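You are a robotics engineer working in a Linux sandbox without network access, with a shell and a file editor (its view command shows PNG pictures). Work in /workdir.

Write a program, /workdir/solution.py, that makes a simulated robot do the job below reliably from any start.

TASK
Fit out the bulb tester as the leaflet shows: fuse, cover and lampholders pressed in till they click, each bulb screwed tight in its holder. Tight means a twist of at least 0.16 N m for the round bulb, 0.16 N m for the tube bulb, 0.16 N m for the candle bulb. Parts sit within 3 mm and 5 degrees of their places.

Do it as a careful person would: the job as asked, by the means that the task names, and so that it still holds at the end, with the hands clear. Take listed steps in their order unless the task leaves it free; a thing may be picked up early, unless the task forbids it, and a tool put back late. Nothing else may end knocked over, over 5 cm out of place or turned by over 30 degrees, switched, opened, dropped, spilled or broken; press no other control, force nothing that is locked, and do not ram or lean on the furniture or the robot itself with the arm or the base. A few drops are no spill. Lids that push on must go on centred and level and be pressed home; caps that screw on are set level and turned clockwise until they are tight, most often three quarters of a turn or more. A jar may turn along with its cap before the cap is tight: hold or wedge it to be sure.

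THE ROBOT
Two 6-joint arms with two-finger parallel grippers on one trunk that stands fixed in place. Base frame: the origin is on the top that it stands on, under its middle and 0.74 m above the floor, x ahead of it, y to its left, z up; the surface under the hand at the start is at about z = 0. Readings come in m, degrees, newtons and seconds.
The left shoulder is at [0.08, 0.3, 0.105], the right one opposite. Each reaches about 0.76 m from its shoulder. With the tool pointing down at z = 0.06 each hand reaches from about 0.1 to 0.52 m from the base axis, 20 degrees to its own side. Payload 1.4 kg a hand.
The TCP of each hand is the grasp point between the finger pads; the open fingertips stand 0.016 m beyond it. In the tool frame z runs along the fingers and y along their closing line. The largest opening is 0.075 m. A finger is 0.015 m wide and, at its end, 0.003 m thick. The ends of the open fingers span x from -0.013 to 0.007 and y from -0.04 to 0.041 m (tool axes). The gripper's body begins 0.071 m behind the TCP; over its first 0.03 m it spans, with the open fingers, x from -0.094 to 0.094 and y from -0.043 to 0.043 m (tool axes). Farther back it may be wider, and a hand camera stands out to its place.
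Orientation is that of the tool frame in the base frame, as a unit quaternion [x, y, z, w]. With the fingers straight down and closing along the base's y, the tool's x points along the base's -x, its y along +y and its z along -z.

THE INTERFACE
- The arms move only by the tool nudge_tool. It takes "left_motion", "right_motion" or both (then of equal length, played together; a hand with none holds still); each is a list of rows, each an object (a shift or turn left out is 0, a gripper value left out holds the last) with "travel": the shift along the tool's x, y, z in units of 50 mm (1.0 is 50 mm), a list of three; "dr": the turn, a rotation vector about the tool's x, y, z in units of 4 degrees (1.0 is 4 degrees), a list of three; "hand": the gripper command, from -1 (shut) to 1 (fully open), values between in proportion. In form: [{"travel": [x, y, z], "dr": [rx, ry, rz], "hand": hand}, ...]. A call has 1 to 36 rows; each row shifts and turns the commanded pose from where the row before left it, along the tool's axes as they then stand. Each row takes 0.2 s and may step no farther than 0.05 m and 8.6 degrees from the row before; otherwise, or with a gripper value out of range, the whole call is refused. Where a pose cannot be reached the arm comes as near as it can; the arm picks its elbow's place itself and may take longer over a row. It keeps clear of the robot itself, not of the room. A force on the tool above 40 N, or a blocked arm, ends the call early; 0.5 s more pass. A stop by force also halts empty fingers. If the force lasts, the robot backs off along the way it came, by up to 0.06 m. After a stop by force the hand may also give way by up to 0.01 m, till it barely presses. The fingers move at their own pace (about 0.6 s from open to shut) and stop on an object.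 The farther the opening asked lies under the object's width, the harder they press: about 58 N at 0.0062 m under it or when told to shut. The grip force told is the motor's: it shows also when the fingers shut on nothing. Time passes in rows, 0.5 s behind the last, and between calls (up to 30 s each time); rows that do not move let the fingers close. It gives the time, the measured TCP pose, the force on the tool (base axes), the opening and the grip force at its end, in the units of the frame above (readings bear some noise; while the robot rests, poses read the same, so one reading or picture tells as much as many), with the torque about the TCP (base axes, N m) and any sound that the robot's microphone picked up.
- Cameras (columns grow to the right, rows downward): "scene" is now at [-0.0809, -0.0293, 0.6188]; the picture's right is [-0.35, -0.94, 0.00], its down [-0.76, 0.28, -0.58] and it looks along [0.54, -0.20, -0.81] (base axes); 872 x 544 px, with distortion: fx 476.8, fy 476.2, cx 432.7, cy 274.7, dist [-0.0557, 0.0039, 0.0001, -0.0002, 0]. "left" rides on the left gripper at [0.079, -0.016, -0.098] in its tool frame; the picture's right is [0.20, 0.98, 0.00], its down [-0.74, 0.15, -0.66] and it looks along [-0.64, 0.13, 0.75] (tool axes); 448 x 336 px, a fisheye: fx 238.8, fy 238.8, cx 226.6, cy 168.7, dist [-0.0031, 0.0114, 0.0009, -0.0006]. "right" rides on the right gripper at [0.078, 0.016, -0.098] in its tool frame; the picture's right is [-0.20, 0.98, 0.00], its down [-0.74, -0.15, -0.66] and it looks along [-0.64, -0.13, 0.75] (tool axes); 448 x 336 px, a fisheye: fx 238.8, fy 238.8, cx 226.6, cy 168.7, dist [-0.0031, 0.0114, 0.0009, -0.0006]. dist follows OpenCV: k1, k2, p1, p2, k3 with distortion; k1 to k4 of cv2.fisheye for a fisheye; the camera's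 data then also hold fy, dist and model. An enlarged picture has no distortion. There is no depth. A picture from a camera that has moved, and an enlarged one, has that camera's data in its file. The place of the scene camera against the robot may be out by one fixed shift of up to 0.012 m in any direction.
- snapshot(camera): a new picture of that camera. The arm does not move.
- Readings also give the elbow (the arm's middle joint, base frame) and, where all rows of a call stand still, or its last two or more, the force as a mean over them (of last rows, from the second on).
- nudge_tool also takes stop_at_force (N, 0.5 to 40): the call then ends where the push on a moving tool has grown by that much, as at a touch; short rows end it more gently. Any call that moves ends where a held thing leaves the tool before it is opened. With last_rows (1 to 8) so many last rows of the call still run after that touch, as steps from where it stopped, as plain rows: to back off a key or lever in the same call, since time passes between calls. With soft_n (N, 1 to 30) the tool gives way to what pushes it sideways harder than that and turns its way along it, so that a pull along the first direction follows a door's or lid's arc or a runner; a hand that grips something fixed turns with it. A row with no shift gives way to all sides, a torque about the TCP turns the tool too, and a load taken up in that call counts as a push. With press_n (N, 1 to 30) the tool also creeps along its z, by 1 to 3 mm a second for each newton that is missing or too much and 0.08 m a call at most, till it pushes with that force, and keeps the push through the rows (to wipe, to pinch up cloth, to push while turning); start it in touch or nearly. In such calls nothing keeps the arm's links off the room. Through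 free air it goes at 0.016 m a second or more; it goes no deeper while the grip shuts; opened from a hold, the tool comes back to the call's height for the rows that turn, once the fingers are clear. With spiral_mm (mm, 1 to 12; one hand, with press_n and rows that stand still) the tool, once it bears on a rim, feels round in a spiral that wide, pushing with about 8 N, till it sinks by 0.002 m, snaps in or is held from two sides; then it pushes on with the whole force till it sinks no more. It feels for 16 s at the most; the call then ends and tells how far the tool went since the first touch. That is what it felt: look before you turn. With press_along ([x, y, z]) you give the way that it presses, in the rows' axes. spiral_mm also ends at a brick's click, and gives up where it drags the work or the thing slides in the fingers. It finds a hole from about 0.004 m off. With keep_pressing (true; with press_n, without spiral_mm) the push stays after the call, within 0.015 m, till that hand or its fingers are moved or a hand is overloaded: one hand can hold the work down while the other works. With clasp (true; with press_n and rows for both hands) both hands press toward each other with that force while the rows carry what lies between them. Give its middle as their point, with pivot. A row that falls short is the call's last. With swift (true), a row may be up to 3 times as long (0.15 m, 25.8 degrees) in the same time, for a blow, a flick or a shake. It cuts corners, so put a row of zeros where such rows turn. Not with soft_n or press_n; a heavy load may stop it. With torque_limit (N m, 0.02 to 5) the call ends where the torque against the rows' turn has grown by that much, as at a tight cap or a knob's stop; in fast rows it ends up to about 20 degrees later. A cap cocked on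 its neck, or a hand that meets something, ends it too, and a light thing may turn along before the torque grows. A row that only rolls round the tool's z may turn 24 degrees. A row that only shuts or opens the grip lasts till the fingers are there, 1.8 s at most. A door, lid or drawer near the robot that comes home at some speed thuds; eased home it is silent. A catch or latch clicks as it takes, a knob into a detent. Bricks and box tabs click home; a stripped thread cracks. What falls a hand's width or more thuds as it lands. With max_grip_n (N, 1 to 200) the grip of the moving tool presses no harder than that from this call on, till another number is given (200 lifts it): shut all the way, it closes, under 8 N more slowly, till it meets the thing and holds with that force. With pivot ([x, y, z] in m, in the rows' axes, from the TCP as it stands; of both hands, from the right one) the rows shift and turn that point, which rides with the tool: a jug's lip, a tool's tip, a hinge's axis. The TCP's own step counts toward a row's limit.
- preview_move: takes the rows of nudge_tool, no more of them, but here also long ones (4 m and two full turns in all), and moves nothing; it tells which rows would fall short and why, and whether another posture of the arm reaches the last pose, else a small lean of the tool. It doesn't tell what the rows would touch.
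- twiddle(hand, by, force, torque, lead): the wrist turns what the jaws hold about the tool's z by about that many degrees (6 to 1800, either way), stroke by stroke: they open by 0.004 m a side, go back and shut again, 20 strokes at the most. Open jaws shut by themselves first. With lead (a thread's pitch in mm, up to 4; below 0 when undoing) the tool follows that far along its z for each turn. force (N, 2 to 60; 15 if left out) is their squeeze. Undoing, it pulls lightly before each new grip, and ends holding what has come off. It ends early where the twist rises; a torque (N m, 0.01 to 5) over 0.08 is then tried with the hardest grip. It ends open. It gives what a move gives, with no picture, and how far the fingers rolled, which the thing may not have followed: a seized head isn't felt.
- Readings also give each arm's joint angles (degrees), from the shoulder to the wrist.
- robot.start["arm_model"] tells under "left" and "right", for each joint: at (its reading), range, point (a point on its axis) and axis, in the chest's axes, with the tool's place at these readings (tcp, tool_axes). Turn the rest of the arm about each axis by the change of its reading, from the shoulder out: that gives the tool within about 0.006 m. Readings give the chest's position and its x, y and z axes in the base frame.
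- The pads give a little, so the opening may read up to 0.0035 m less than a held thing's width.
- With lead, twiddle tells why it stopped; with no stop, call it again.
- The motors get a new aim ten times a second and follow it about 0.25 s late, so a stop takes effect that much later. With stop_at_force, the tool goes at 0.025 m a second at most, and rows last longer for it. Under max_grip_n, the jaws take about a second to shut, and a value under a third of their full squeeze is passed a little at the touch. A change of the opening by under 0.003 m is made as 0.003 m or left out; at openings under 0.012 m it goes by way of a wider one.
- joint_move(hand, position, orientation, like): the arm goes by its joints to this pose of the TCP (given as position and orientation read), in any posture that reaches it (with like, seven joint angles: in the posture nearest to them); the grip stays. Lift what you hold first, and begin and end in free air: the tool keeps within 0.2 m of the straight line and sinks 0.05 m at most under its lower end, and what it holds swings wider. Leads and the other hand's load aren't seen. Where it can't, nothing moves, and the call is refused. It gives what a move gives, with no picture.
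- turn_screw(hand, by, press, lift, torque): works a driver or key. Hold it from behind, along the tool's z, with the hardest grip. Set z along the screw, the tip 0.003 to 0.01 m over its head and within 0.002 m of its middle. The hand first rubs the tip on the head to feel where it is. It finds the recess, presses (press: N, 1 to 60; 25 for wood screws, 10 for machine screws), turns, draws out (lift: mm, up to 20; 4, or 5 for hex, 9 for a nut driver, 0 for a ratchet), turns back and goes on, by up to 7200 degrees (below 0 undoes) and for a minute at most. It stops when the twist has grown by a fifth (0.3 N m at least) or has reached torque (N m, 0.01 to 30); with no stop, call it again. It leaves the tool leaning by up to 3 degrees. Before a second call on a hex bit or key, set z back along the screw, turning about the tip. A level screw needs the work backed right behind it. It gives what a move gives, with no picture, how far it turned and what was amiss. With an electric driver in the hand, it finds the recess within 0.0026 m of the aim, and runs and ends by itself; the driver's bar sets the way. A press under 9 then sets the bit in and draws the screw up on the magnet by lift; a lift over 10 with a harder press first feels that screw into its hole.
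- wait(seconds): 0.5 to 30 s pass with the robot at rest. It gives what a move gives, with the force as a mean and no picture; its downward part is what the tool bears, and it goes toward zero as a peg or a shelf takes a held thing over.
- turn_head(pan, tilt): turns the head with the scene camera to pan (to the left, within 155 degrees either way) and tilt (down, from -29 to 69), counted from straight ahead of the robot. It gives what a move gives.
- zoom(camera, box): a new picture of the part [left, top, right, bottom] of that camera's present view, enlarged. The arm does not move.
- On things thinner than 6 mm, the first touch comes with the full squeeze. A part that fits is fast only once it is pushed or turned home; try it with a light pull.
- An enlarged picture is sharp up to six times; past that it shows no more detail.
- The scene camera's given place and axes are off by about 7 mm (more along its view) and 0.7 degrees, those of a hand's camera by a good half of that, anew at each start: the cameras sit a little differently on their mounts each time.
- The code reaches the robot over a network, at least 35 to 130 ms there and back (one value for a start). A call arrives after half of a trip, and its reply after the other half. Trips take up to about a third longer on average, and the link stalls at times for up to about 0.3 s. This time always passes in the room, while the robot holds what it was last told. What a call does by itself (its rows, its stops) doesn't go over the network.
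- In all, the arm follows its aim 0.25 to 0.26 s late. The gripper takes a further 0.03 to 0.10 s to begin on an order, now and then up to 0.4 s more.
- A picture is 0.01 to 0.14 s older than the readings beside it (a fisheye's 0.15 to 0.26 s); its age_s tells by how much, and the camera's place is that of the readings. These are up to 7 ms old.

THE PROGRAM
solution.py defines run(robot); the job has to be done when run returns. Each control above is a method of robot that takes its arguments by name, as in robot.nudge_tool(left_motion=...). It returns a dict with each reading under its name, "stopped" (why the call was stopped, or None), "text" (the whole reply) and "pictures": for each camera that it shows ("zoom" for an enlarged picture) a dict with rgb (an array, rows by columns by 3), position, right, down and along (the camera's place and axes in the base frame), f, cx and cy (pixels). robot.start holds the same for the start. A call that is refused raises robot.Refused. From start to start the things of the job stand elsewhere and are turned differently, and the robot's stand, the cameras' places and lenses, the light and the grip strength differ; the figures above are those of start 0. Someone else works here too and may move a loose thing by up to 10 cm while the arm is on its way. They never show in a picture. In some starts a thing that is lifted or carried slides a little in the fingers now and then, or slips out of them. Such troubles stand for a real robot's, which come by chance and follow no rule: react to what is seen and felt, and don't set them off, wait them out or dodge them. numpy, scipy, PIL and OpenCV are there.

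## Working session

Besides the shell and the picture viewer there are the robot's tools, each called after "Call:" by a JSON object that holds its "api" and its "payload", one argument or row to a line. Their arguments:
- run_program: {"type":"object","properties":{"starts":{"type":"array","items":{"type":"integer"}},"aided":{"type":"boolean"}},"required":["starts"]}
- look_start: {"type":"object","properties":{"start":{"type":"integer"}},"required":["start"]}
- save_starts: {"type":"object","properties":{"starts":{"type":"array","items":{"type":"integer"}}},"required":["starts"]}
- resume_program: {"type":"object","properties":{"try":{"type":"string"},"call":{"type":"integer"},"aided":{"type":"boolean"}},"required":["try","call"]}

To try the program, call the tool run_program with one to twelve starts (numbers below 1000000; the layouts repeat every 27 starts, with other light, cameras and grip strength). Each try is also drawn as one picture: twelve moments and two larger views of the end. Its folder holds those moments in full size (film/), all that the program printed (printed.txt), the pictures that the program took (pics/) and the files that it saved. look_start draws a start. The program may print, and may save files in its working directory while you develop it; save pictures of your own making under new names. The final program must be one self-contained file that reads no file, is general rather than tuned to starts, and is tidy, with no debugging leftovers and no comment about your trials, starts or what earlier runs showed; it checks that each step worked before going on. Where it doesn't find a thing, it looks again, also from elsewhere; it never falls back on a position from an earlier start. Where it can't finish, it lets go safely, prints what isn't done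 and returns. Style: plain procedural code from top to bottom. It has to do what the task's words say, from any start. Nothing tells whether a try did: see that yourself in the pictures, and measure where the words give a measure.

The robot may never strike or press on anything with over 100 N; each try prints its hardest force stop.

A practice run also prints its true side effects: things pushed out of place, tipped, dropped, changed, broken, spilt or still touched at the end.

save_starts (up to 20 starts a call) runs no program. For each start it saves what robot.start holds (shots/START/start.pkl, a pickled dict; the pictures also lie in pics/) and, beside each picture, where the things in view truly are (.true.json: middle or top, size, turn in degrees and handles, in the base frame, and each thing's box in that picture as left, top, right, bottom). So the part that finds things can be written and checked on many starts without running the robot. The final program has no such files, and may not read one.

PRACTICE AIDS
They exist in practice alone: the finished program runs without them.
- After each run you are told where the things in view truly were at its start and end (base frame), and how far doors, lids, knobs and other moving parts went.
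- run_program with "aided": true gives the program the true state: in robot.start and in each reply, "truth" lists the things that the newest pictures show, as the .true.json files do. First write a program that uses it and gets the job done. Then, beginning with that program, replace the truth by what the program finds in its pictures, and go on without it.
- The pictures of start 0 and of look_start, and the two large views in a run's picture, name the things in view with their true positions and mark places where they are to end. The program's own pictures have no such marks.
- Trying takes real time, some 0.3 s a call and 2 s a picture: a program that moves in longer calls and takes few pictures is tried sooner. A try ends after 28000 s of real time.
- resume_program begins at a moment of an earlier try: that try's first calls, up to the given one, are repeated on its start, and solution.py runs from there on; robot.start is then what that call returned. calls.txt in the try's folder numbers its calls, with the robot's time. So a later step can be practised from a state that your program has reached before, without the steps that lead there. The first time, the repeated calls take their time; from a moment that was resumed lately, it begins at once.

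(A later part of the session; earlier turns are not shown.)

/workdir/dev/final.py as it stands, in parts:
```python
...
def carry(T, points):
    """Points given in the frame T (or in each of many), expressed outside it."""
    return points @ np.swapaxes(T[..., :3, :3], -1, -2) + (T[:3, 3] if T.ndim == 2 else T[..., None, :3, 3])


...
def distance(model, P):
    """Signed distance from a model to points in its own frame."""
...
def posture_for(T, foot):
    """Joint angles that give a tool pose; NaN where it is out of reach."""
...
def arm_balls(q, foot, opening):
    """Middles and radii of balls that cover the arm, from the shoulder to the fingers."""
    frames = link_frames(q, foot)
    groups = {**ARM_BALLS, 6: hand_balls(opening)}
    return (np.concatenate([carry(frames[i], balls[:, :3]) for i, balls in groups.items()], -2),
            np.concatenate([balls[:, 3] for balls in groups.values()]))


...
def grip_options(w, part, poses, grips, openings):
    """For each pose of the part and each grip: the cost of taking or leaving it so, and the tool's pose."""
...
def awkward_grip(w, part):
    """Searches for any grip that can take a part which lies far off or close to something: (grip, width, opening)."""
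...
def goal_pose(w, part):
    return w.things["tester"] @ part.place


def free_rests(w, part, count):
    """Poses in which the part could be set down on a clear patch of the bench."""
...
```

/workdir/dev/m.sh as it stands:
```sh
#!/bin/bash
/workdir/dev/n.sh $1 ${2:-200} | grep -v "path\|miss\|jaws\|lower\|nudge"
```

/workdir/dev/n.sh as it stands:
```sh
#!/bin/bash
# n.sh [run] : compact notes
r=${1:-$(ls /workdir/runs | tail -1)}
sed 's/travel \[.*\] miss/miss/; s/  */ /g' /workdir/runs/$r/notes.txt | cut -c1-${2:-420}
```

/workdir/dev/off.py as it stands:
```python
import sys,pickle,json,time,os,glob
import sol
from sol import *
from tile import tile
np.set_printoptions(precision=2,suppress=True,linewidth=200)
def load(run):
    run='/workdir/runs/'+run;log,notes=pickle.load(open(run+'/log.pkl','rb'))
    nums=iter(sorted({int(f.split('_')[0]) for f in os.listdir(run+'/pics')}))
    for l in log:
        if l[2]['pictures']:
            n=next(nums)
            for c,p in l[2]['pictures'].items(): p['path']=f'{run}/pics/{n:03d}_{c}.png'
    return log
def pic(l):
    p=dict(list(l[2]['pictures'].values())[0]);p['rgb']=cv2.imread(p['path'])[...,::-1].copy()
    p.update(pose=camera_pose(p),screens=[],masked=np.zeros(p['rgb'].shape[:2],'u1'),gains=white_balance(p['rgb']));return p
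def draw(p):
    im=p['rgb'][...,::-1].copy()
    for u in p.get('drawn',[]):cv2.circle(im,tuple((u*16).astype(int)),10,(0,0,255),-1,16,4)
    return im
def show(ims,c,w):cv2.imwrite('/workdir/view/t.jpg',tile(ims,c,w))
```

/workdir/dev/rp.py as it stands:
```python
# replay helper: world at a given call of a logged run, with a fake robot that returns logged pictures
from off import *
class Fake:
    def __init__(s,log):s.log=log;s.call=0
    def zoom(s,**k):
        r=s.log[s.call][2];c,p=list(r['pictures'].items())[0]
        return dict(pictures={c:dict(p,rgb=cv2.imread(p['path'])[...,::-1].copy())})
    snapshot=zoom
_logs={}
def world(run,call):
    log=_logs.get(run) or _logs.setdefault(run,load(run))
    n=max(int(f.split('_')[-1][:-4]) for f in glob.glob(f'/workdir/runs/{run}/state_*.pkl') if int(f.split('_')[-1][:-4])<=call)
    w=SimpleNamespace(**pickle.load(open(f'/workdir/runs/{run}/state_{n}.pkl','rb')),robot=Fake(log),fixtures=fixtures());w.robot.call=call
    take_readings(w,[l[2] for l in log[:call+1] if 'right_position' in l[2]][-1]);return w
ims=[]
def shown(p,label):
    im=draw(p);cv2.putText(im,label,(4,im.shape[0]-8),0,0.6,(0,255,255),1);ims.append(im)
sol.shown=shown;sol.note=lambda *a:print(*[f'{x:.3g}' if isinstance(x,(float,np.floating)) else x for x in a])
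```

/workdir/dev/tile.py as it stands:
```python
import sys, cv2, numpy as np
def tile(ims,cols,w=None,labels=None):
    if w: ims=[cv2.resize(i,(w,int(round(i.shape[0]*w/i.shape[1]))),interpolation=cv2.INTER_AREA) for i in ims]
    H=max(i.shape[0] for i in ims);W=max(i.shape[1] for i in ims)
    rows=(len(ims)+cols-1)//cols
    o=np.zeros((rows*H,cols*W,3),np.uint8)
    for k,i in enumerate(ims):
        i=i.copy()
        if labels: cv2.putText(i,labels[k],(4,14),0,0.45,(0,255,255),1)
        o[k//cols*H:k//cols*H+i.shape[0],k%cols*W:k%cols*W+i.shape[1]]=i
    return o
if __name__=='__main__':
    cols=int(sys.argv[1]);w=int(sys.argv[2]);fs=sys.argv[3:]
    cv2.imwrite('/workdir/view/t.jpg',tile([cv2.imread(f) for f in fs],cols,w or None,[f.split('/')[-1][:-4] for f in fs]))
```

Call:
{"api": "run_program", "payload": {
  "starts": [2,1,3,22,6,9,15,19],
  "aided": true
}}

```text
start 2: the program ran to its end; ended at 358 s after 183 calls; force stops 0; side effects: none; picture: runs/028_start2/film.png
truly, at the start (base frame, m): white lampholder middle [0.296, 0.077, 0.022], turned -129.0 degrees; round bulb middle [0.164, -0.235, 0.019], turned -160.0 degrees; black lampholder middle [0.201, 0.109, 0.022], turned 10.0 degrees; tube bulb middle [0.24, -0.197, 0.014], turned -120.0 degrees; brown lampholder middle [0.108, 0.045, 0.015], turned -94.0 degrees; candle bulb middle [0.457, -0.559, 0.017], turned -74.0 degrees; cartridge fuse middle [0.342, -0.291, 0.005], turned -23.0 degrees; fuse cover middle [0.35, -0.008, 0.014], turned -5.0 degrees; fuse cradle middle [0.495, -0.325, 0.012], turned -45.0 degrees; bulb block middle [0.438, -0.396, 0.012], turned -45.0 degrees; leaflet middle [0.562, 0.085, 0.133], turned -57.0 degrees
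truly, at the end (base frame, m): white lampholder middle [0.223, -0.025, 0.05], turned -45.0 degrees; round bulb middle [0.164, -0.235, 0.019], turned -160.0 degrees; black lampholder middle [0.186, 0.168, 0.022], turned 8.0 degrees; tube bulb middle [0.24, -0.197, 0.014], turned -120.0 degrees; brown lampholder middle [0.108, 0.045, 0.015], turned -94.0 degrees; candle bulb middle [0.457, -0.559, 0.017], turned -74.0 degrees; fuse cover middle [0.396, -0.198, 0.05], turned -45.0 degrees
Setback: the black lampholder is not where it was
Setback: no way to grip the black lampholder
Setback: no way to grip the black lampholder
Setback: no way to grip the black lampholder
Setback: no way to grip the black lampholder
Setback: no way to grip the black lampholder
Setback: no way to grip the black lampholder
Setback: no way to grip the black lampholder
Not done: black lampholder, brown lampholder, round bulb, tube bulb, candle bulb

start 1: the program ran to its end; ended at 1020 s after 497 calls; force stops 0; side effects: none; picture: runs/028_start1/film.png
truly, at the start (base frame, m): white lampholder middle [0.17, 0.028, 0.022], turned -130.0 degrees; round bulb middle [0.372, -0.554, 0.019], turned -106.0 degrees; black lampholder middle [0.18, 0.107, 0.022], turned 114.0 degrees; tube bulb middle [0.536, -0.475, 0.052], turned 88.0 degrees; brown lampholder middle [0.189, -0.055, 0.015], turned -93.0 degrees; candle bulb middle [0.332, -0.419, 0.017], turned 106.0 degrees; cartridge fuse middle [0.267, -0.307, 0.005], turned 133.0 degrees; fuse cover middle [0.211, -0.222, 0.014], turned 107.0 degrees; leaflet middle [0.507, 0.065, 0.133], turned -51.0 degrees; bulb block middle [0.492, -0.428, 0.012], turned -43.0 degrees; fuse cradle middle [0.566, -0.396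, 0.012], turned -45.0 degrees
truly, at the end (base frame, m): white lampholder middle [0.293, -0.096, 0.05], turned -136.0 degrees; round bulb middle [0.293, -0.096, 0.095], turned 58.0 degrees; black lampholder middle [0.353, -0.155, 0.05], turned -46.0 degrees; tube bulb middle [0.352, -0.154, 0.101], turned -44.0 degrees; brown lampholder middle [0.41, -0.212, 0.05], turned -137.0 degrees; candle bulb middle [0.41, -0.211, 0.105], turned 55.0 degrees; fuse cover middle [0.467, -0.269, 0.05], turned -45.0 degrees
Setback: the cartridge fuse is not where it was
Setback: the brown lampholder slipped out of the fingers
The tester is fitted out.

start 3: the program ran to its end; ended at 1139 s after 603 calls; force stops 0; side effects: none; picture: runs/028_start3/film.png
truly, at the start (base frame, m): white lampholder middle [0.163, -0.132, 0.022], turned -95.0 degrees; round bulb middle [0.414, -0.422, 0.019], turned -96.0 degrees; black lampholder middle [0.217, 0.153, 0.022], turned -98.0 degrees; tube bulb middle [0.636, -0.525, 0.014], turned 6.0 degrees; brown lampholder middle [0.271, -0.216, 0.015], turned 3.0 degrees; candle bulb middle [0.349, -0.309, 0.017], turned -53.0 degrees; cartridge fuse middle [0.344, -0.186, 0.005], turned 85.0 degrees; fuse cover middle [0.122, -0.011, 0.014], turned 35.0 degrees; bulb block middle [0.509, -0.396, 0.012], turned -45.0 degrees; fuse cradle middle [0.566, -0.325, 0.012], turned -45.0 degrees; leaflet middle [0.547, -0.031, 0.133], turned -43.0 degrees
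truly, at the end (base frame, m): white lampholder middle [0.293, -0.025, 0.05], turned 134.0 degrees; round bulb middle [0.293, -0.024, 0.095], turned -30.0 degrees; black lampholder middle [0.354, -0.085, 0.05], turned -136.0 degrees; tube bulb middle [0.354, -0.084, 0.101], turned 87.0 degrees; brown lampholder middle [0.41, -0.141, 0.05], turned -137.0 degrees; candle bulb middle [0.41, -0.141, 0.105], turned 59.0 degrees; fuse cover middle [0.467, -0.198, 0.05], turned -45.0 degrees
Setback: the round bulb does not go in
Setback: the round bulb is not where it was
The tester is fitted out.

start 22: the program ran to its end; ended at 158 s after 93 calls; force stops 0; side effects: none; picture: runs/028_start22/film.png
truly, at the start (base frame, m): white lampholder middle [0.165, -0.256, 0.022], turned 78.0 degrees; round bulb middle [0.302, -0.502, 0.019], turned -73.0 degrees; black lampholder middle [0.157, -0.164, 0.022], turned 118.0 degrees; tube bulb middle [0.327, -0.368, 0.014], turned -42.0 degrees; brown lampholder middle [0.119, 0.05, 0.015], turned -160.0 degrees; candle bulb middle [0.682, -0.264, 0.017], turned 47.0 degrees; cartridge fuse middle [0.58, -0.425, 0.013], turned -54.0 degrees; fuse cover middle [0.075, -0.089, 0.014], turned 95.0 degrees; fuse cradle middle [0.558, -0.389, 0.012], turned -53.0 degrees; bulb block middle [0.509, -0.467, 0.012], turned -45.0 degrees; leaflet middle [0.54, 0.069, 0.133], turned -55.0 degrees
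truly, at the end (base frame, m): white lampholder middle [0.165, -0.256, 0.022], turned 78.0 degrees; round bulb middle [0.302, -0.502, 0.019], turned -73.0 degrees; black lampholder middle [0.157, -0.164, 0.022], turned 118.0 degrees; tube bulb middle [0.327, -0.368, 0.014], turned -42.0 degrees; brown lampholder middle [0.119, 0.05, 0.015], turned -160.0 degrees; candle bulb middle [0.682, -0.264, 0.017], turned 47.0 degrees; cartridge fuse middle [0.58, -0.425, 0.013], turned -54.0 degrees; fuse cover middle [0.075, -0.089, 0.014], turned 95.0 degrees
Setback: no way to grip the cartridge fuse
Setback: no way to grip the cartridge fuse
Setback: no way to grip the cartridge fuse
Setback: no way to grip the cartridge fuse
Setback: no way to grip the cartridge fuse
Setback: no way to grip the cartridge fuse
Setback: no way to grip the cartridge fuse
Setback: no way to grip the cartridge fuse
Not done: cartridge fuse, fuse cover, white lampholder, black lampholder, brown lampholder, round bulb, tube bulb, candle bulb

start 6: the program ran to its end; ended at 960 s after 476 calls; force stops 0; side effects: none; picture: runs/028_start6/film.png
truly, at the start (base frame, m): white lampholder middle [0.21, -0.184, 0.022], turned 138.0 degrees; round bulb middle [0.405, -0.55, 0.019], turned -106.0 degrees; black lampholder middle [0.149, -0.084, 0.022], turned -10.0 degrees; tube bulb middle [0.686, -0.541, 0.014], turned 21.0 degrees; brown lampholder middle [0.1, 0.049, 0.015], turned 142.0 degrees; candle bulb middle [0.261, -0.311, 0.017], turned -42.0 degrees; cartridge fuse middle [0.354, -0.283, 0.005], turned -73.0 degrees; fuse cover middle [0.199, -0.016, 0.014], turned 9.0 degrees; fuse cradle middle [0.566, -0.396, 0.012], turned -45.0 degrees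; bulb block middle [0.509, -0.467, 0.012], turned -45.0 degrees; leaflet middle [0.467, 0.079, 0.133], turned -41.0 degrees
truly, at the end (base frame, m): white lampholder middle [0.293, -0.096, 0.051], turned 134.0 degrees; round bulb middle [0.292, -0.096, 0.096], turned 86.0 degrees; black lampholder middle [0.353, -0.156, 0.051], turned -46.0 degrees; tube bulb middle [0.352, -0.155, 0.101], turned 28.0 degrees; brown lampholder middle [0.41, -0.212, 0.05], turned -137.0 degrees; candle bulb middle [0.409, -0.212, 0.105], turned 75.0 degrees; fuse cover middle [0.467, -0.269, 0.05], turned -45.0 degrees
The tester is fitted out.

start 9: the program ran to its end; ended at 935 s after 438 calls; force stops 0; side effects: none; picture: runs/028_start9/film.png
truly, at the start (base frame, m): white lampholder middle [0.17, -0.234, 0.022], turned -133.0 degrees; round bulb middle [0.221, -0.759, 0.019], turned -97.0 degrees; black lampholder middle [0.206, -0.102, 0.022], turned 50.0 degrees; tube bulb middle [0.162, -0.36, 0.014], turned -148.0 degrees; brown lampholder middle [0.365, 0.169, 0.015], turned -46.0 degrees; candle bulb middle [0.247, -0.22, 0.017], turned -111.0 degrees; fuse cover middle [0.486, -0.148, 0.014], turned -8.0 degrees; leaflet middle [0.528, -0.406, 0.133], turned -90.0 degrees; fuse cradle middle [0.375, -0.537, 0.012], turned -67.0 degrees; bulb block middle [0.23, -0.59, 0.012], turned -90.0 degrees
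truly, at the end (base frame, m): white lampholder middle [0.34, -0.175, 0.05], turned -90.0 degrees; round bulb middle [0.728, -0.097, 0.02], turned -96.0 degrees; black lampholder middle [0.34, -0.26, 0.05], turned 0.0 degrees; tube bulb middle [0.162, -0.36, 0.014], turned -148.0 degrees; brown lampholder middle [0.34, -0.34, 0.05], turned 178.0 degrees; candle bulb middle [0.247, -0.22, 0.017], turned -111.0 degrees; fuse cover middle [0.34, -0.42, 0.05], turned -91.0 degrees
Setback: the brown lampholder is not where it was
Setback: the round bulb is not in its holder
Setback: the round bulb is not where it was
Setback: the round bulb is not where it was
Setback: the round bulb is not where it was
Setback: the round bulb is not where it was
Setback: the round bulb is not where it was
Setback: the round bulb is not where it was
Setback: the round bulb is not where it was
Not done: round bulb, tube bulb, candle bulb

start 15: the program ran to its end; ended at 1068 s after 547 calls; force stops 0; side effects: none; picture: runs/028_start15/film.png
truly, at the start (base frame, m): white lampholder middle [0.297, -0.2, 0.022], turned -56.0 degrees; round bulb middle [0.765, -0.378, 0.019], turned -127.0 degrees; black lampholder middle [0.205, -0.031, 0.022], turned -102.0 degrees; tube bulb middle [0.371, -0.276, 0.014], turned 82.0 degrees; brown lampholder middle [0.476, 0.02, 0.015], turned -50.0 degrees; candle bulb middle [0.246, -0.283, 0.017], turned 171.0 degrees; cartridge fuse middle [0.657, -0.525, 0.005], turned 160.0 degrees; fuse cover middle [0.133, -0.113, 0.014], turned -131.0 degrees; bulb block middle [0.544, -0.431, 0.012], turned -45.0 degrees; fuse cradle middle [0.601, -0.361, 0.012], turned -45.0 degrees; leaflet middle [0.698, 0.056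, 0.133], turned -48.0 degrees
truly, at the end (base frame, m): white lampholder middle [0.329, -0.06, 0.05], turned -46.0 degrees; round bulb middle [0.329, -0.06, 0.095], turned 89.0 degrees; black lampholder middle [0.389, -0.12, 0.05], turned -136.0 degrees; tube bulb middle [0.388, -0.121, 0.101], turned 40.0 degrees; brown lampholder middle [0.445, -0.177, 0.05], turned -137.0 degrees; candle bulb middle [0.445, -0.177, 0.104], turned 61.0 degrees; fuse cover middle [0.502, -0.233, 0.05], turned 135.0 degrees
Setback: the round bulb is not where it was
Setback: the round bulb is not where it was
The tester is fitted out.

start 19: the program ran to its end; ended at 201 s after 111 calls; force stops 0; side effects: none; picture: runs/028_start19/film.png
truly, at the start (base frame, m): white lampholder middle [0.205, -0.335, 0.022], turned 46.0 degrees; round bulb middle [0.378, -0.281, 0.04], turned -81.0 degrees; black lampholder middle [0.139, 0.19, 0.022], turned -84.0 degrees; tube bulb middle [0.562, -0.26, 0.014], turned 32.0 degrees; brown lampholder middle [0.179, -0.177, 0.015], turned 132.0 degrees; candle bulb middle [0.424, -0.341, 0.017], turned -110.0 degrees; cartridge fuse middle [0.701, -0.311, 0.005], turned -140.0 degrees; fuse cover middle [0.044, -0.079, 0.014], turned 40.0 degrees; bulb block middle [0.509, -0.467, 0.012], turned -45.0 degrees; fuse cradle middle [0.668, -0.349, 0.012], turned -7.0 degrees; leaflet middle [0.577, -0.028, 0.133], turned -35.0 degrees
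truly, at the end (base frame, m): white lampholder middle [0.205, -0.335, 0.022], turned 46.0 degrees; round bulb middle [0.378, -0.281, 0.04], turned -81.0 degrees; black lampholder middle [0.139, 0.19, 0.022], turned -84.0 degrees; tube bulb middle [0.562, -0.26, 0.014], turned 32.0 degrees; brown lampholder middle [0.179, -0.177, 0.015], turned 132.0 degrees; candle bulb middle [0.424, -0.341, 0.017], turned -110.0 degrees; cartridge fuse middle [0.701, -0.311, 0.005], turned -140.0 degrees; fuse cover middle [0.044, -0.079, 0.014], turned 40.0 degrees
Setback: no way to grip the cartridge fuse
Setback: no way to grip the cartridge fuse
Setback: no way to grip the cartridge fuse
Setback: no way to grip the cartridge fuse
Setback: no way to grip the cartridge fuse
Setback: no way to grip the cartridge fuse
Setback: no way to grip the cartridge fuse
Setback: no way to grip the cartridge fuse
Not done: cartridge fuse, fuse cover, white lampholder, black lampholder, brown lampholder, round bulb, tube bulb, candle bulb
```

```bash
cd /workdir/dev; sed -n '1~4p' /tmp/mem.txt | head -12; for s in 2 22 19; do ./m.sh 028_start$s 300 | grep -B4 "SETBACK" | head -12; echo; done; ./n.sh 028_start9 170 | grep -v "path\|miss" | grep -B32 -A3 "not in its holder" | head -50
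```

```text
04:43:40 392 3592 0.18
04:47:40 1058 2926 4.96
04:51:40 879 3105 1.07
04:55:40 904 3080 1.08
04:59:40 940 3044 0.43
[158 249s r323] SAVED 158
[158 249s r324] plan black lampholder stop 1 cost 0.467 0.239 0.228 tilts [0.36 0. ] [-1. -1.]
[163 256s r330] FREE FIT 0.0478 11 0.11 21 [186.01 133.82 29.44] 0.202
[163 256s r330] inspect black lampholder 0 0.0478 11
[163 256s r330] SETBACK fit_part the black lampholder is not where it was
--
[168 271s r344] FREE FIT 0.211 49 0.793 111 [319.34 -70.87 27.44] 0.438
[168 271s r344] inspect black lampholder 0.137 0.793 111
[168 271s r344] vs truth whila [-2 4 -1] roubu [-2 4 1] blala [ 133 -239 5] tubbu [-2 4 0] brola [-2 4 -1] canbu [-2 3 0] carfu [-2 4 -1] fusco [-2 4 -1] fuscr [-1 3 -1] bulbl [ 0 3 -1] leale [ 1 3 -1]
[168 271s r346] awkward black lampholder 0.922 [0.18] 59.1 at [-3.89 4.76 23.1 ] y up 0.172
[168 271s r352] SETBACK fit_part no way to grip the black lampholder
[170 286s r360] SAVED 170

 [-0.74 0.24 -0.32 1.24 -0.15 0.8 ]
 [-0.24 0.07 -0.03 -2.72 0.45 0.59]]
[76 119s r205] SAVED 76
[76 119s r206] awkward cartridge fuse 1.07 [0.56] 10.1 at [ 1.53 0.72 16.88] y up -0.00477
[76 119s r207] SETBACK fit_part no way to grip the cartridge fuse
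[78 124s r209] SAVED 78
[78 124s r210] awkward cartridge fuse 0.445 [0.08] 10.1 at [ 0.52 0.23 -3.37] y up 0.0109
[78 124s r211] SETBACK fit_part no way to grip the cartridge fuse
[80 128s r213] SAVED 80
[80 128s r215] awkward cartridge fuse 1.1 [0.59] 10.1 at [ 2. 0.87 16.14] y up 0.0234
[80 128s r216] SETBACK fit_part no way to grip the cartridge fuse
[82 132s r218] SAVED 82

[93 156s r252] FREE FIT 0.493 67 0.901 128 [ 674.55 -316.28 9.86] -0.298
[93 156s r252] inspect cartridge fuse 0.593 0.901 128
[93 156s r252] hand sees cartridge fuse [-16.87 -10.35 4.87] [ -9.09 15.09 -10.87]
[93 156s r253] awkward cartridge fuse 2.25 [0.62] 10.2 at [-2.09 -0.9 16.67] y up -0.356
[93 156s r254] SETBACK fit_part no way to grip the cartridge fuse
[96 167s r258] SAVED 96
[96 167s r260] awkward cartridge fuse 2.34 [0.68] 10.1 at [-2.01 -0.91 16.67] y up -0.372
[96 167s r260] SETBACK fit_part no way to grip the cartridge fuse
[98 171s r262] SAVED 98
[98 171s r263] awkward cartridge fuse 2.18 [0.92] 10.1 at [-3.3 -1. 18.54] y up -0.257
[98 171s r264] SETBACK fit_part no way to grip the cartridge fuse
[100 175s r266] SAVED 100

[272 482s r535] set in brown lampholder [0.47 0.58 5.24]
[275 486s r538] plan brown lampholder stop 1 cost 0.304 0.0747 0.23 tilts [0.75 0. ] [-1. -1.]
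[279 492s r544] inspect brown lampholder 0.09 0.948 199
[279 492s r544] hand sees brown lampholder [-1.21 0.52 -1.63] [-0.1 1.42 -1.24]
[282 498s r548] jaws 25.8 41.1 None
[283 500s r551] press 12 64.1
[284 503s r555] press 20 63.5
[285 506s r560] nudge {} F [-0.6 1.1 -4.6] M [-0.02 0.09 0.04] open 25.5 40.7 ['heard: snap']
[285 506s r560] press 28 snap 60.2
[288 510s r564] DONE brown lampholder
[288 510s r564] SAVED 288
[288 510s r564] plan round bulb stop 1 cost 1.27 0.0873 1.19 tilts [19.34 60. ] [-1. 1.]
[292 517s r571] inspect round bulb 0.776 0.993 138
[292 517s r571] hand sees round bulb [ 1.35 -0.54 -2.84] [0.58 0.36 0.19]
[296 525s r576] jaws 44.2 27.9 None
[298 527s r578] held 1 36 [-0.76 0.06 1.18] [-0.35 -0.66 0.26]
[301 536s r588] trim 0.837 103 [-1.34 0.16 -0.63] [-0.01 0.17 0.02]
[302 536s r590] held 0.772 71 [ 0.27 0.82 -1.58] [ -4.39 -10.37 1.32]
[304 540s r593] trim 0.86 129 [-0.09 -1.01 -0.27] [-0.18 -0.04 -0.09]
[305 540s r595] held 0.895 51 [-0.03 0. 1.42] [-1.13 8.13 -0.27]
[307 543s r598] trim 0.804 111 [-0.03 1.07 -0.73] [-0.01 0.02 0.09]
[308 543s r599] held 0.831 54 [ 2.65 -0.02 -2.27] [ 3.34 14.02 3.6 ]
[312 551s r605] lower [-0.23 -0.64 17.1 ] strain [ 0.68 -0.39 -8.04] F [-0.2 -0.3 0.1]
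[313 552s r606] lower [-0.02 0.23 13.27] strain [ 0.97 1.12 -8.03] F [-0.2 -0.2 1.2]
[314 554s r607] lower [ 0.73 0.39 12.24] strain [ 0.73 -0.04 -8.69] F [ 1.1 -0.3 0.6]
[315 555s r609] lower [ 1.7 0.24 11.74] strain [ -0.81 -0.55 -10. ] F [-0.2 0.3 1.5]
[316 557s r610] lower [ 1.69 0.21 11.62] strain [ -3.58 -0.52 -10. ] F [0.4 0.5 1.3]
[316 557s r610] set in round bulb [ 2.61 0.32 11.59]
[319 561s r613] stroke 245 0
[319 561s r613] way in 0 2 17.5
[322 566s r617] trim 0.737 73 [0.32 1.48 1.52] [ 0.01 -0.13 0.15]
[323 566s r618] bulb at [7.65 0.75 9.83] 5.7 0.29 20
[323 566s r618] SETBACK fit_part the round bulb is not in its holder
[325 570s r619] SAVED 325
[328 580s r631] FREE FIT 0.189 31 0.469 67 [ 417.16 -198.01 39.31] 0.889
[328 580s r631] inspect round bulb 0.111 0.189 31
```

```bash
cd /workdir/dev && r=../runs/028_start9/fit; python tile.py 4 400 $r/298* $r/302* $r/308* $r/323* ../runs/028_start2/fit/$(ls ../runs/028_start2/fit | grep ^168 | tail -1) ../runs/028_start19/fit/$(ls ../runs/028_start19/fit | grep ^093 | tail -1) ../runs/028_start19/fit/$(ls ../runs/028_start19/fit | grep "^0[0-4].*cartr" | tail -1); ./m.sh 028_start3 170 | grep -B42 "does not go in" | grep "plan\|held\|set in\|WIG"
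```

```text
[192 298s r375] held 1 94 [ 0.19 -0.12 0.28] [ 0.9 -0.03 -1.15]
[201 314s r389] plan brown lampholder stop 1 cost 2.45 1.1 1.35 tilts [35.6 58. ] [ 1. -1.]
[213 331s r401] held 0.946 105 [ 0.26 -0. -1.06] [ 0.74 -0.44 0.45]
[217 339s r411] held 0.913 167 [-0.55 -1.1 1.06] [-1.03 1.15 1.47]
[229 363s r432] set in brown lampholder [ 1.17 -0.97 3.44]
[232 367s r435] plan brown lampholder stop 1 cost 0.582 0.069 0.513 tilts [15.05 15. ] [-1. -1.]
[244 387s r452] plan round bulb stop 1 cost 1.27 0.0841 1.19 tilts [19.39 60. ] [-1. 1.]
[253 400s r463] held 1 46 [-0.6 -0.21 0.8 ] [ 0.95 -0.35 0.06]
[257 410s r473] held 0.954 62 [-0.12 -0.12 -0.01] [ 0.66 -2.45 -1.86]
[260 412s r476] held 1 61 [ 0.4 0.12 -0.6 ] [ 1.1 -2.55 -1.3 ]
[263 415s r480] held 1 40 [ 4.34 -0.33 -3.85] [10.23 29.56 6.46]
[273 436s r497] WIGGLED [ 2.66 -0.95 17.22]
[273 436s r497] set in round bulb [ 2.66 -0.95 17.22]
[276 438s r500] held 1 40 [ 0.04 -0.06 0.03] [-0.15 0.38 0.34]
[283 453s r512] WIGGLED [ 2.62 -3.39 16.36]
[283 453s r512] set in round bulb [ 2.62 -3.39 16.36]
[286 454s r515] held 0.976 40 [ 0.17 0.53 -0.57] [-4.58 -4.33 -2.16]
[289 456s r518] held 0.958 46 [ 0.13 0.1 -0.1 ] [-1.34 1.85 -0.33]
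[292 458s r521] held 0.917 44 [ 0.08 0. -0.23] [-0.28 0.31 -0.96]
[300 475s r537] WIGGLED [ 5.01 -1.93 18.49]
[300 475s r537] set in round bulb [ 5.01 -1.93 18.49]
```

View /workdir/view/t.jpg

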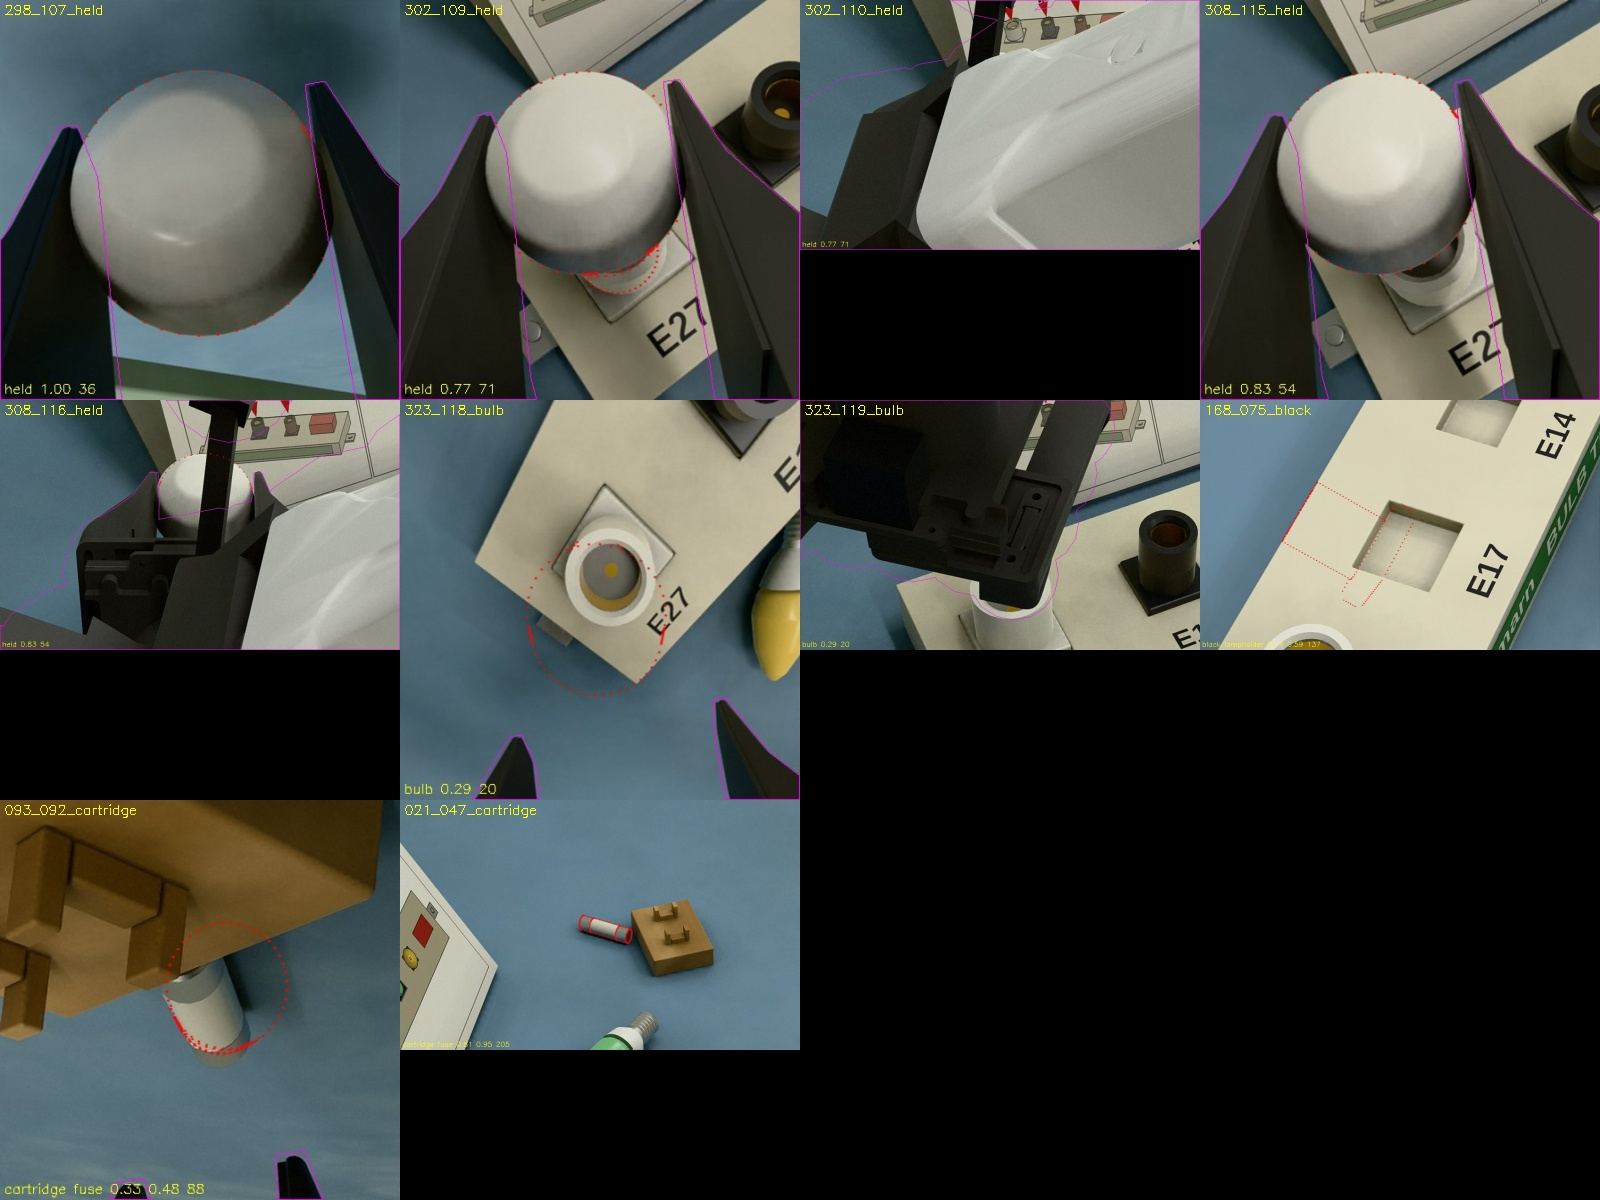

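```bash
cd /workdir/dev && cat > a.py <<'EOF'
from rp import *
for run,c in (('028_start22',76),('028_start19',96)):
    w=world(run,c);p=PARTS[0]
    print({n:(carry(T,MODELS[n]['middle'])*1000).round().tolist() for n,T in w.things.items()})
    poses=np.concatenate([[w.things[p.name],goal_pose(w,p)],free_rests(w,p,5)])
    g,wd,o=awkward_grip(w,p)
    print(grip_options(w,p,poses,np.concatenate([p.grips,[g]]),np.r_[p.widths+.012,o])[0])
    t=goal_pose(w,p)@p.grips[1];P,r=arm_balls(posture_for(t,w.arm.foot),w.arm.foot,.022)
    print({n:((distance(MODELS[n],carry(inv(T),P))-r).min()*1000).round() for n,T in w.things.items()})
EOF
OMP_NUM_THREADS=1 python a.py; ./m.sh 028_start15 | grep -B3 SETB;  ./m.sh 028_start1 | grep -B5 SETB
```

```text
{'tester': [388.0, -190.0, 29.0], 'leaflet': [553.0, 60.0, 131.0], 'fuse cover': [82.0, -91.0, 13.0], 'tube bulb': [330.0, -373.0, 14.0], 'bulb block': [511.0, -475.0, 11.0], 'candle bulb': [686.0, -275.0, 17.0], 'fuse cradle': [562.0, -398.0, 11.0], 'brown lampholder': [128.0, 48.0, 14.0], 'black lampholder': [163.0, -166.0, 22.0], 'round bulb': [304.0, -507.0, 19.0], 'white lampholder': [171.0, -259.0, 22.0], 'cartridge fuse': [583.0, -434.0, 13.0]}
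awkward cartridge fuse 0.34 [0.05] 10.1 at [ 1.23  0.58 -1.98] y up 0.000154
[[99.   99.   99.    0.29]
 [ 0.58  1.55  1.51  3.83]
 [ 1.66  1.59  1.33 99.  ]
 [ 1.8  99.   99.   99.  ]
 [99.   99.   99.   99.  ]
 [ 1.37  1.84 99.   99.  ]
 [99.   99.   99.   99.  ]]
{'tester': np.float64(-34.0), 'leaflet': np.float64(63.0), 'fuse cover': np.float64(145.0), 'tube bulb': np.float64(20.0), 'bulb block': np.float64(82.0), 'candle bulb': np.float64(123.0), 'fuse cradle': np.float64(57.0), 'brown lampholder': np.float64(278.0), 'black lampholder': np.float64(69.0), 'round bulb': np.float64(147.0), 'white lampholder': np.float64(-15.0), 'cartridge fuse': np.float64(107.0)}
{'tester': [372.0, -182.0, 29.0], 'leaflet': [570.0, -25.0, 131.0], 'fuse cover': [34.0, -80.0, 14.0], 'tube bulb': [552.0, -256.0, 15.0], 'bulb block': [502.0, -464.0, 12.0], 'candle bulb': [416.0, -339.0, 17.0], 'fuse cradle': [661.0, -345.0, 11.0], 'brown lampholder': [170.0, -177.0, 14.0], 'black lampholder': [126.0, 189.0, 21.0], 'white lampholder': [197.0, -335.0, 22.0], 'cartridge fuse': [675.0, -316.0, 10.0], 'round bulb': [370.0, -280.0, 40.0]}
awkward cartridge fuse 2.17 [0.55] 10.1 at [-2.12 -0.93 16.68] y up -0.365
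[[99.   99.   99.    1.62]
 [ 0.59  1.56  1.52 99.  ]
 [ 1.38  1.43  1.46 99.  ]
 [ 1.94  2.38 99.   99.  ]
 [99.   99.   99.   99.  ]
 [99.   99.   99.   99.  ]
 [ 1.25  1.63 99.   99.  ]]
{'tester': np.float64(-34.0), 'leaflet': np.float64(64.0), 'fuse cover': np.float64(154.0), 'tube bulb': np.float64(42.0), 'bulb block': np.float64(82.0), 'candle bulb': np.float64(19.0), 'fuse cradle': np.float64(101.0), 'brown lampholder': np.float64(38.0), 'black lampholder': np.float64(397.0), 'white lampholder': np.float64(1.0), 'cartridge fuse': np.float64(126.0), 'round bulb': np.float64(-22.0)}
[291 472s r552] awkward round bulb 1.74 [0.69] 46.1 at [-1.74 2.01 63.26] y up 0.265
[291 472s r553] plan round bulb stop 3 cost 3.92 1.05 0.237 tilts [53.48 47. ] [-1. -1.]
[295 480s r560] inspect round bulb 0.321 0.922 59
[295 480s r560] SETBACK fit_part the round bulb is not where it was
--
[304 499s r586] awkward round bulb 2.37 [0.75] 45.9 at [-1.58 2.08 60.1 ] y up 0.562
[304 499s r587] plan round bulb stop 5 cost 4.64 1.62 0.244 tilts [55.99 43.07] [-1. -1.]
[310 516s r598] inspect round bulb 0.367 0.984 63
[310 516s r598] SETBACK fit_part the round bulb is not where it was
 [-0. 0.14 0.16 -0.59 -0.57 0.27]]
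[75 120s r204] SAVED 75
[75 120s r204] plan cartridge fuse stop 1 cost 2.07 1.39 0.672 tilts [0.34 0. ] [ 1. -1.]
[80 127s r212] FREE FIT 0.0155 3 0.1 5 [ 296.09 -329.5 19.61] 0.967
[80 127s r212] inspect cartridge fuse 0.0194 0.0155 3
[80 127s r212] SETBACK fit_part the cartridge fuse is not where it was
--
[215 366s r463] DONE black lampholder
[215 366s r463] SAVED 215
[215 366s r465] plan brown lampholder stop 20 cost 4.73 2.08 0.799 tilts [47.48 46. ] [-1. 1.]
[219 374s r472] inspect brown lampholder 0.612 0.973 219
[219 374s r472] hand sees brown lampholder [-0.77 -1.27 -0.04] [-0.11 0.2 0.04]
[224 384s r478] SETBACK fit_part the brown lampholder slipped out of the fingers
```

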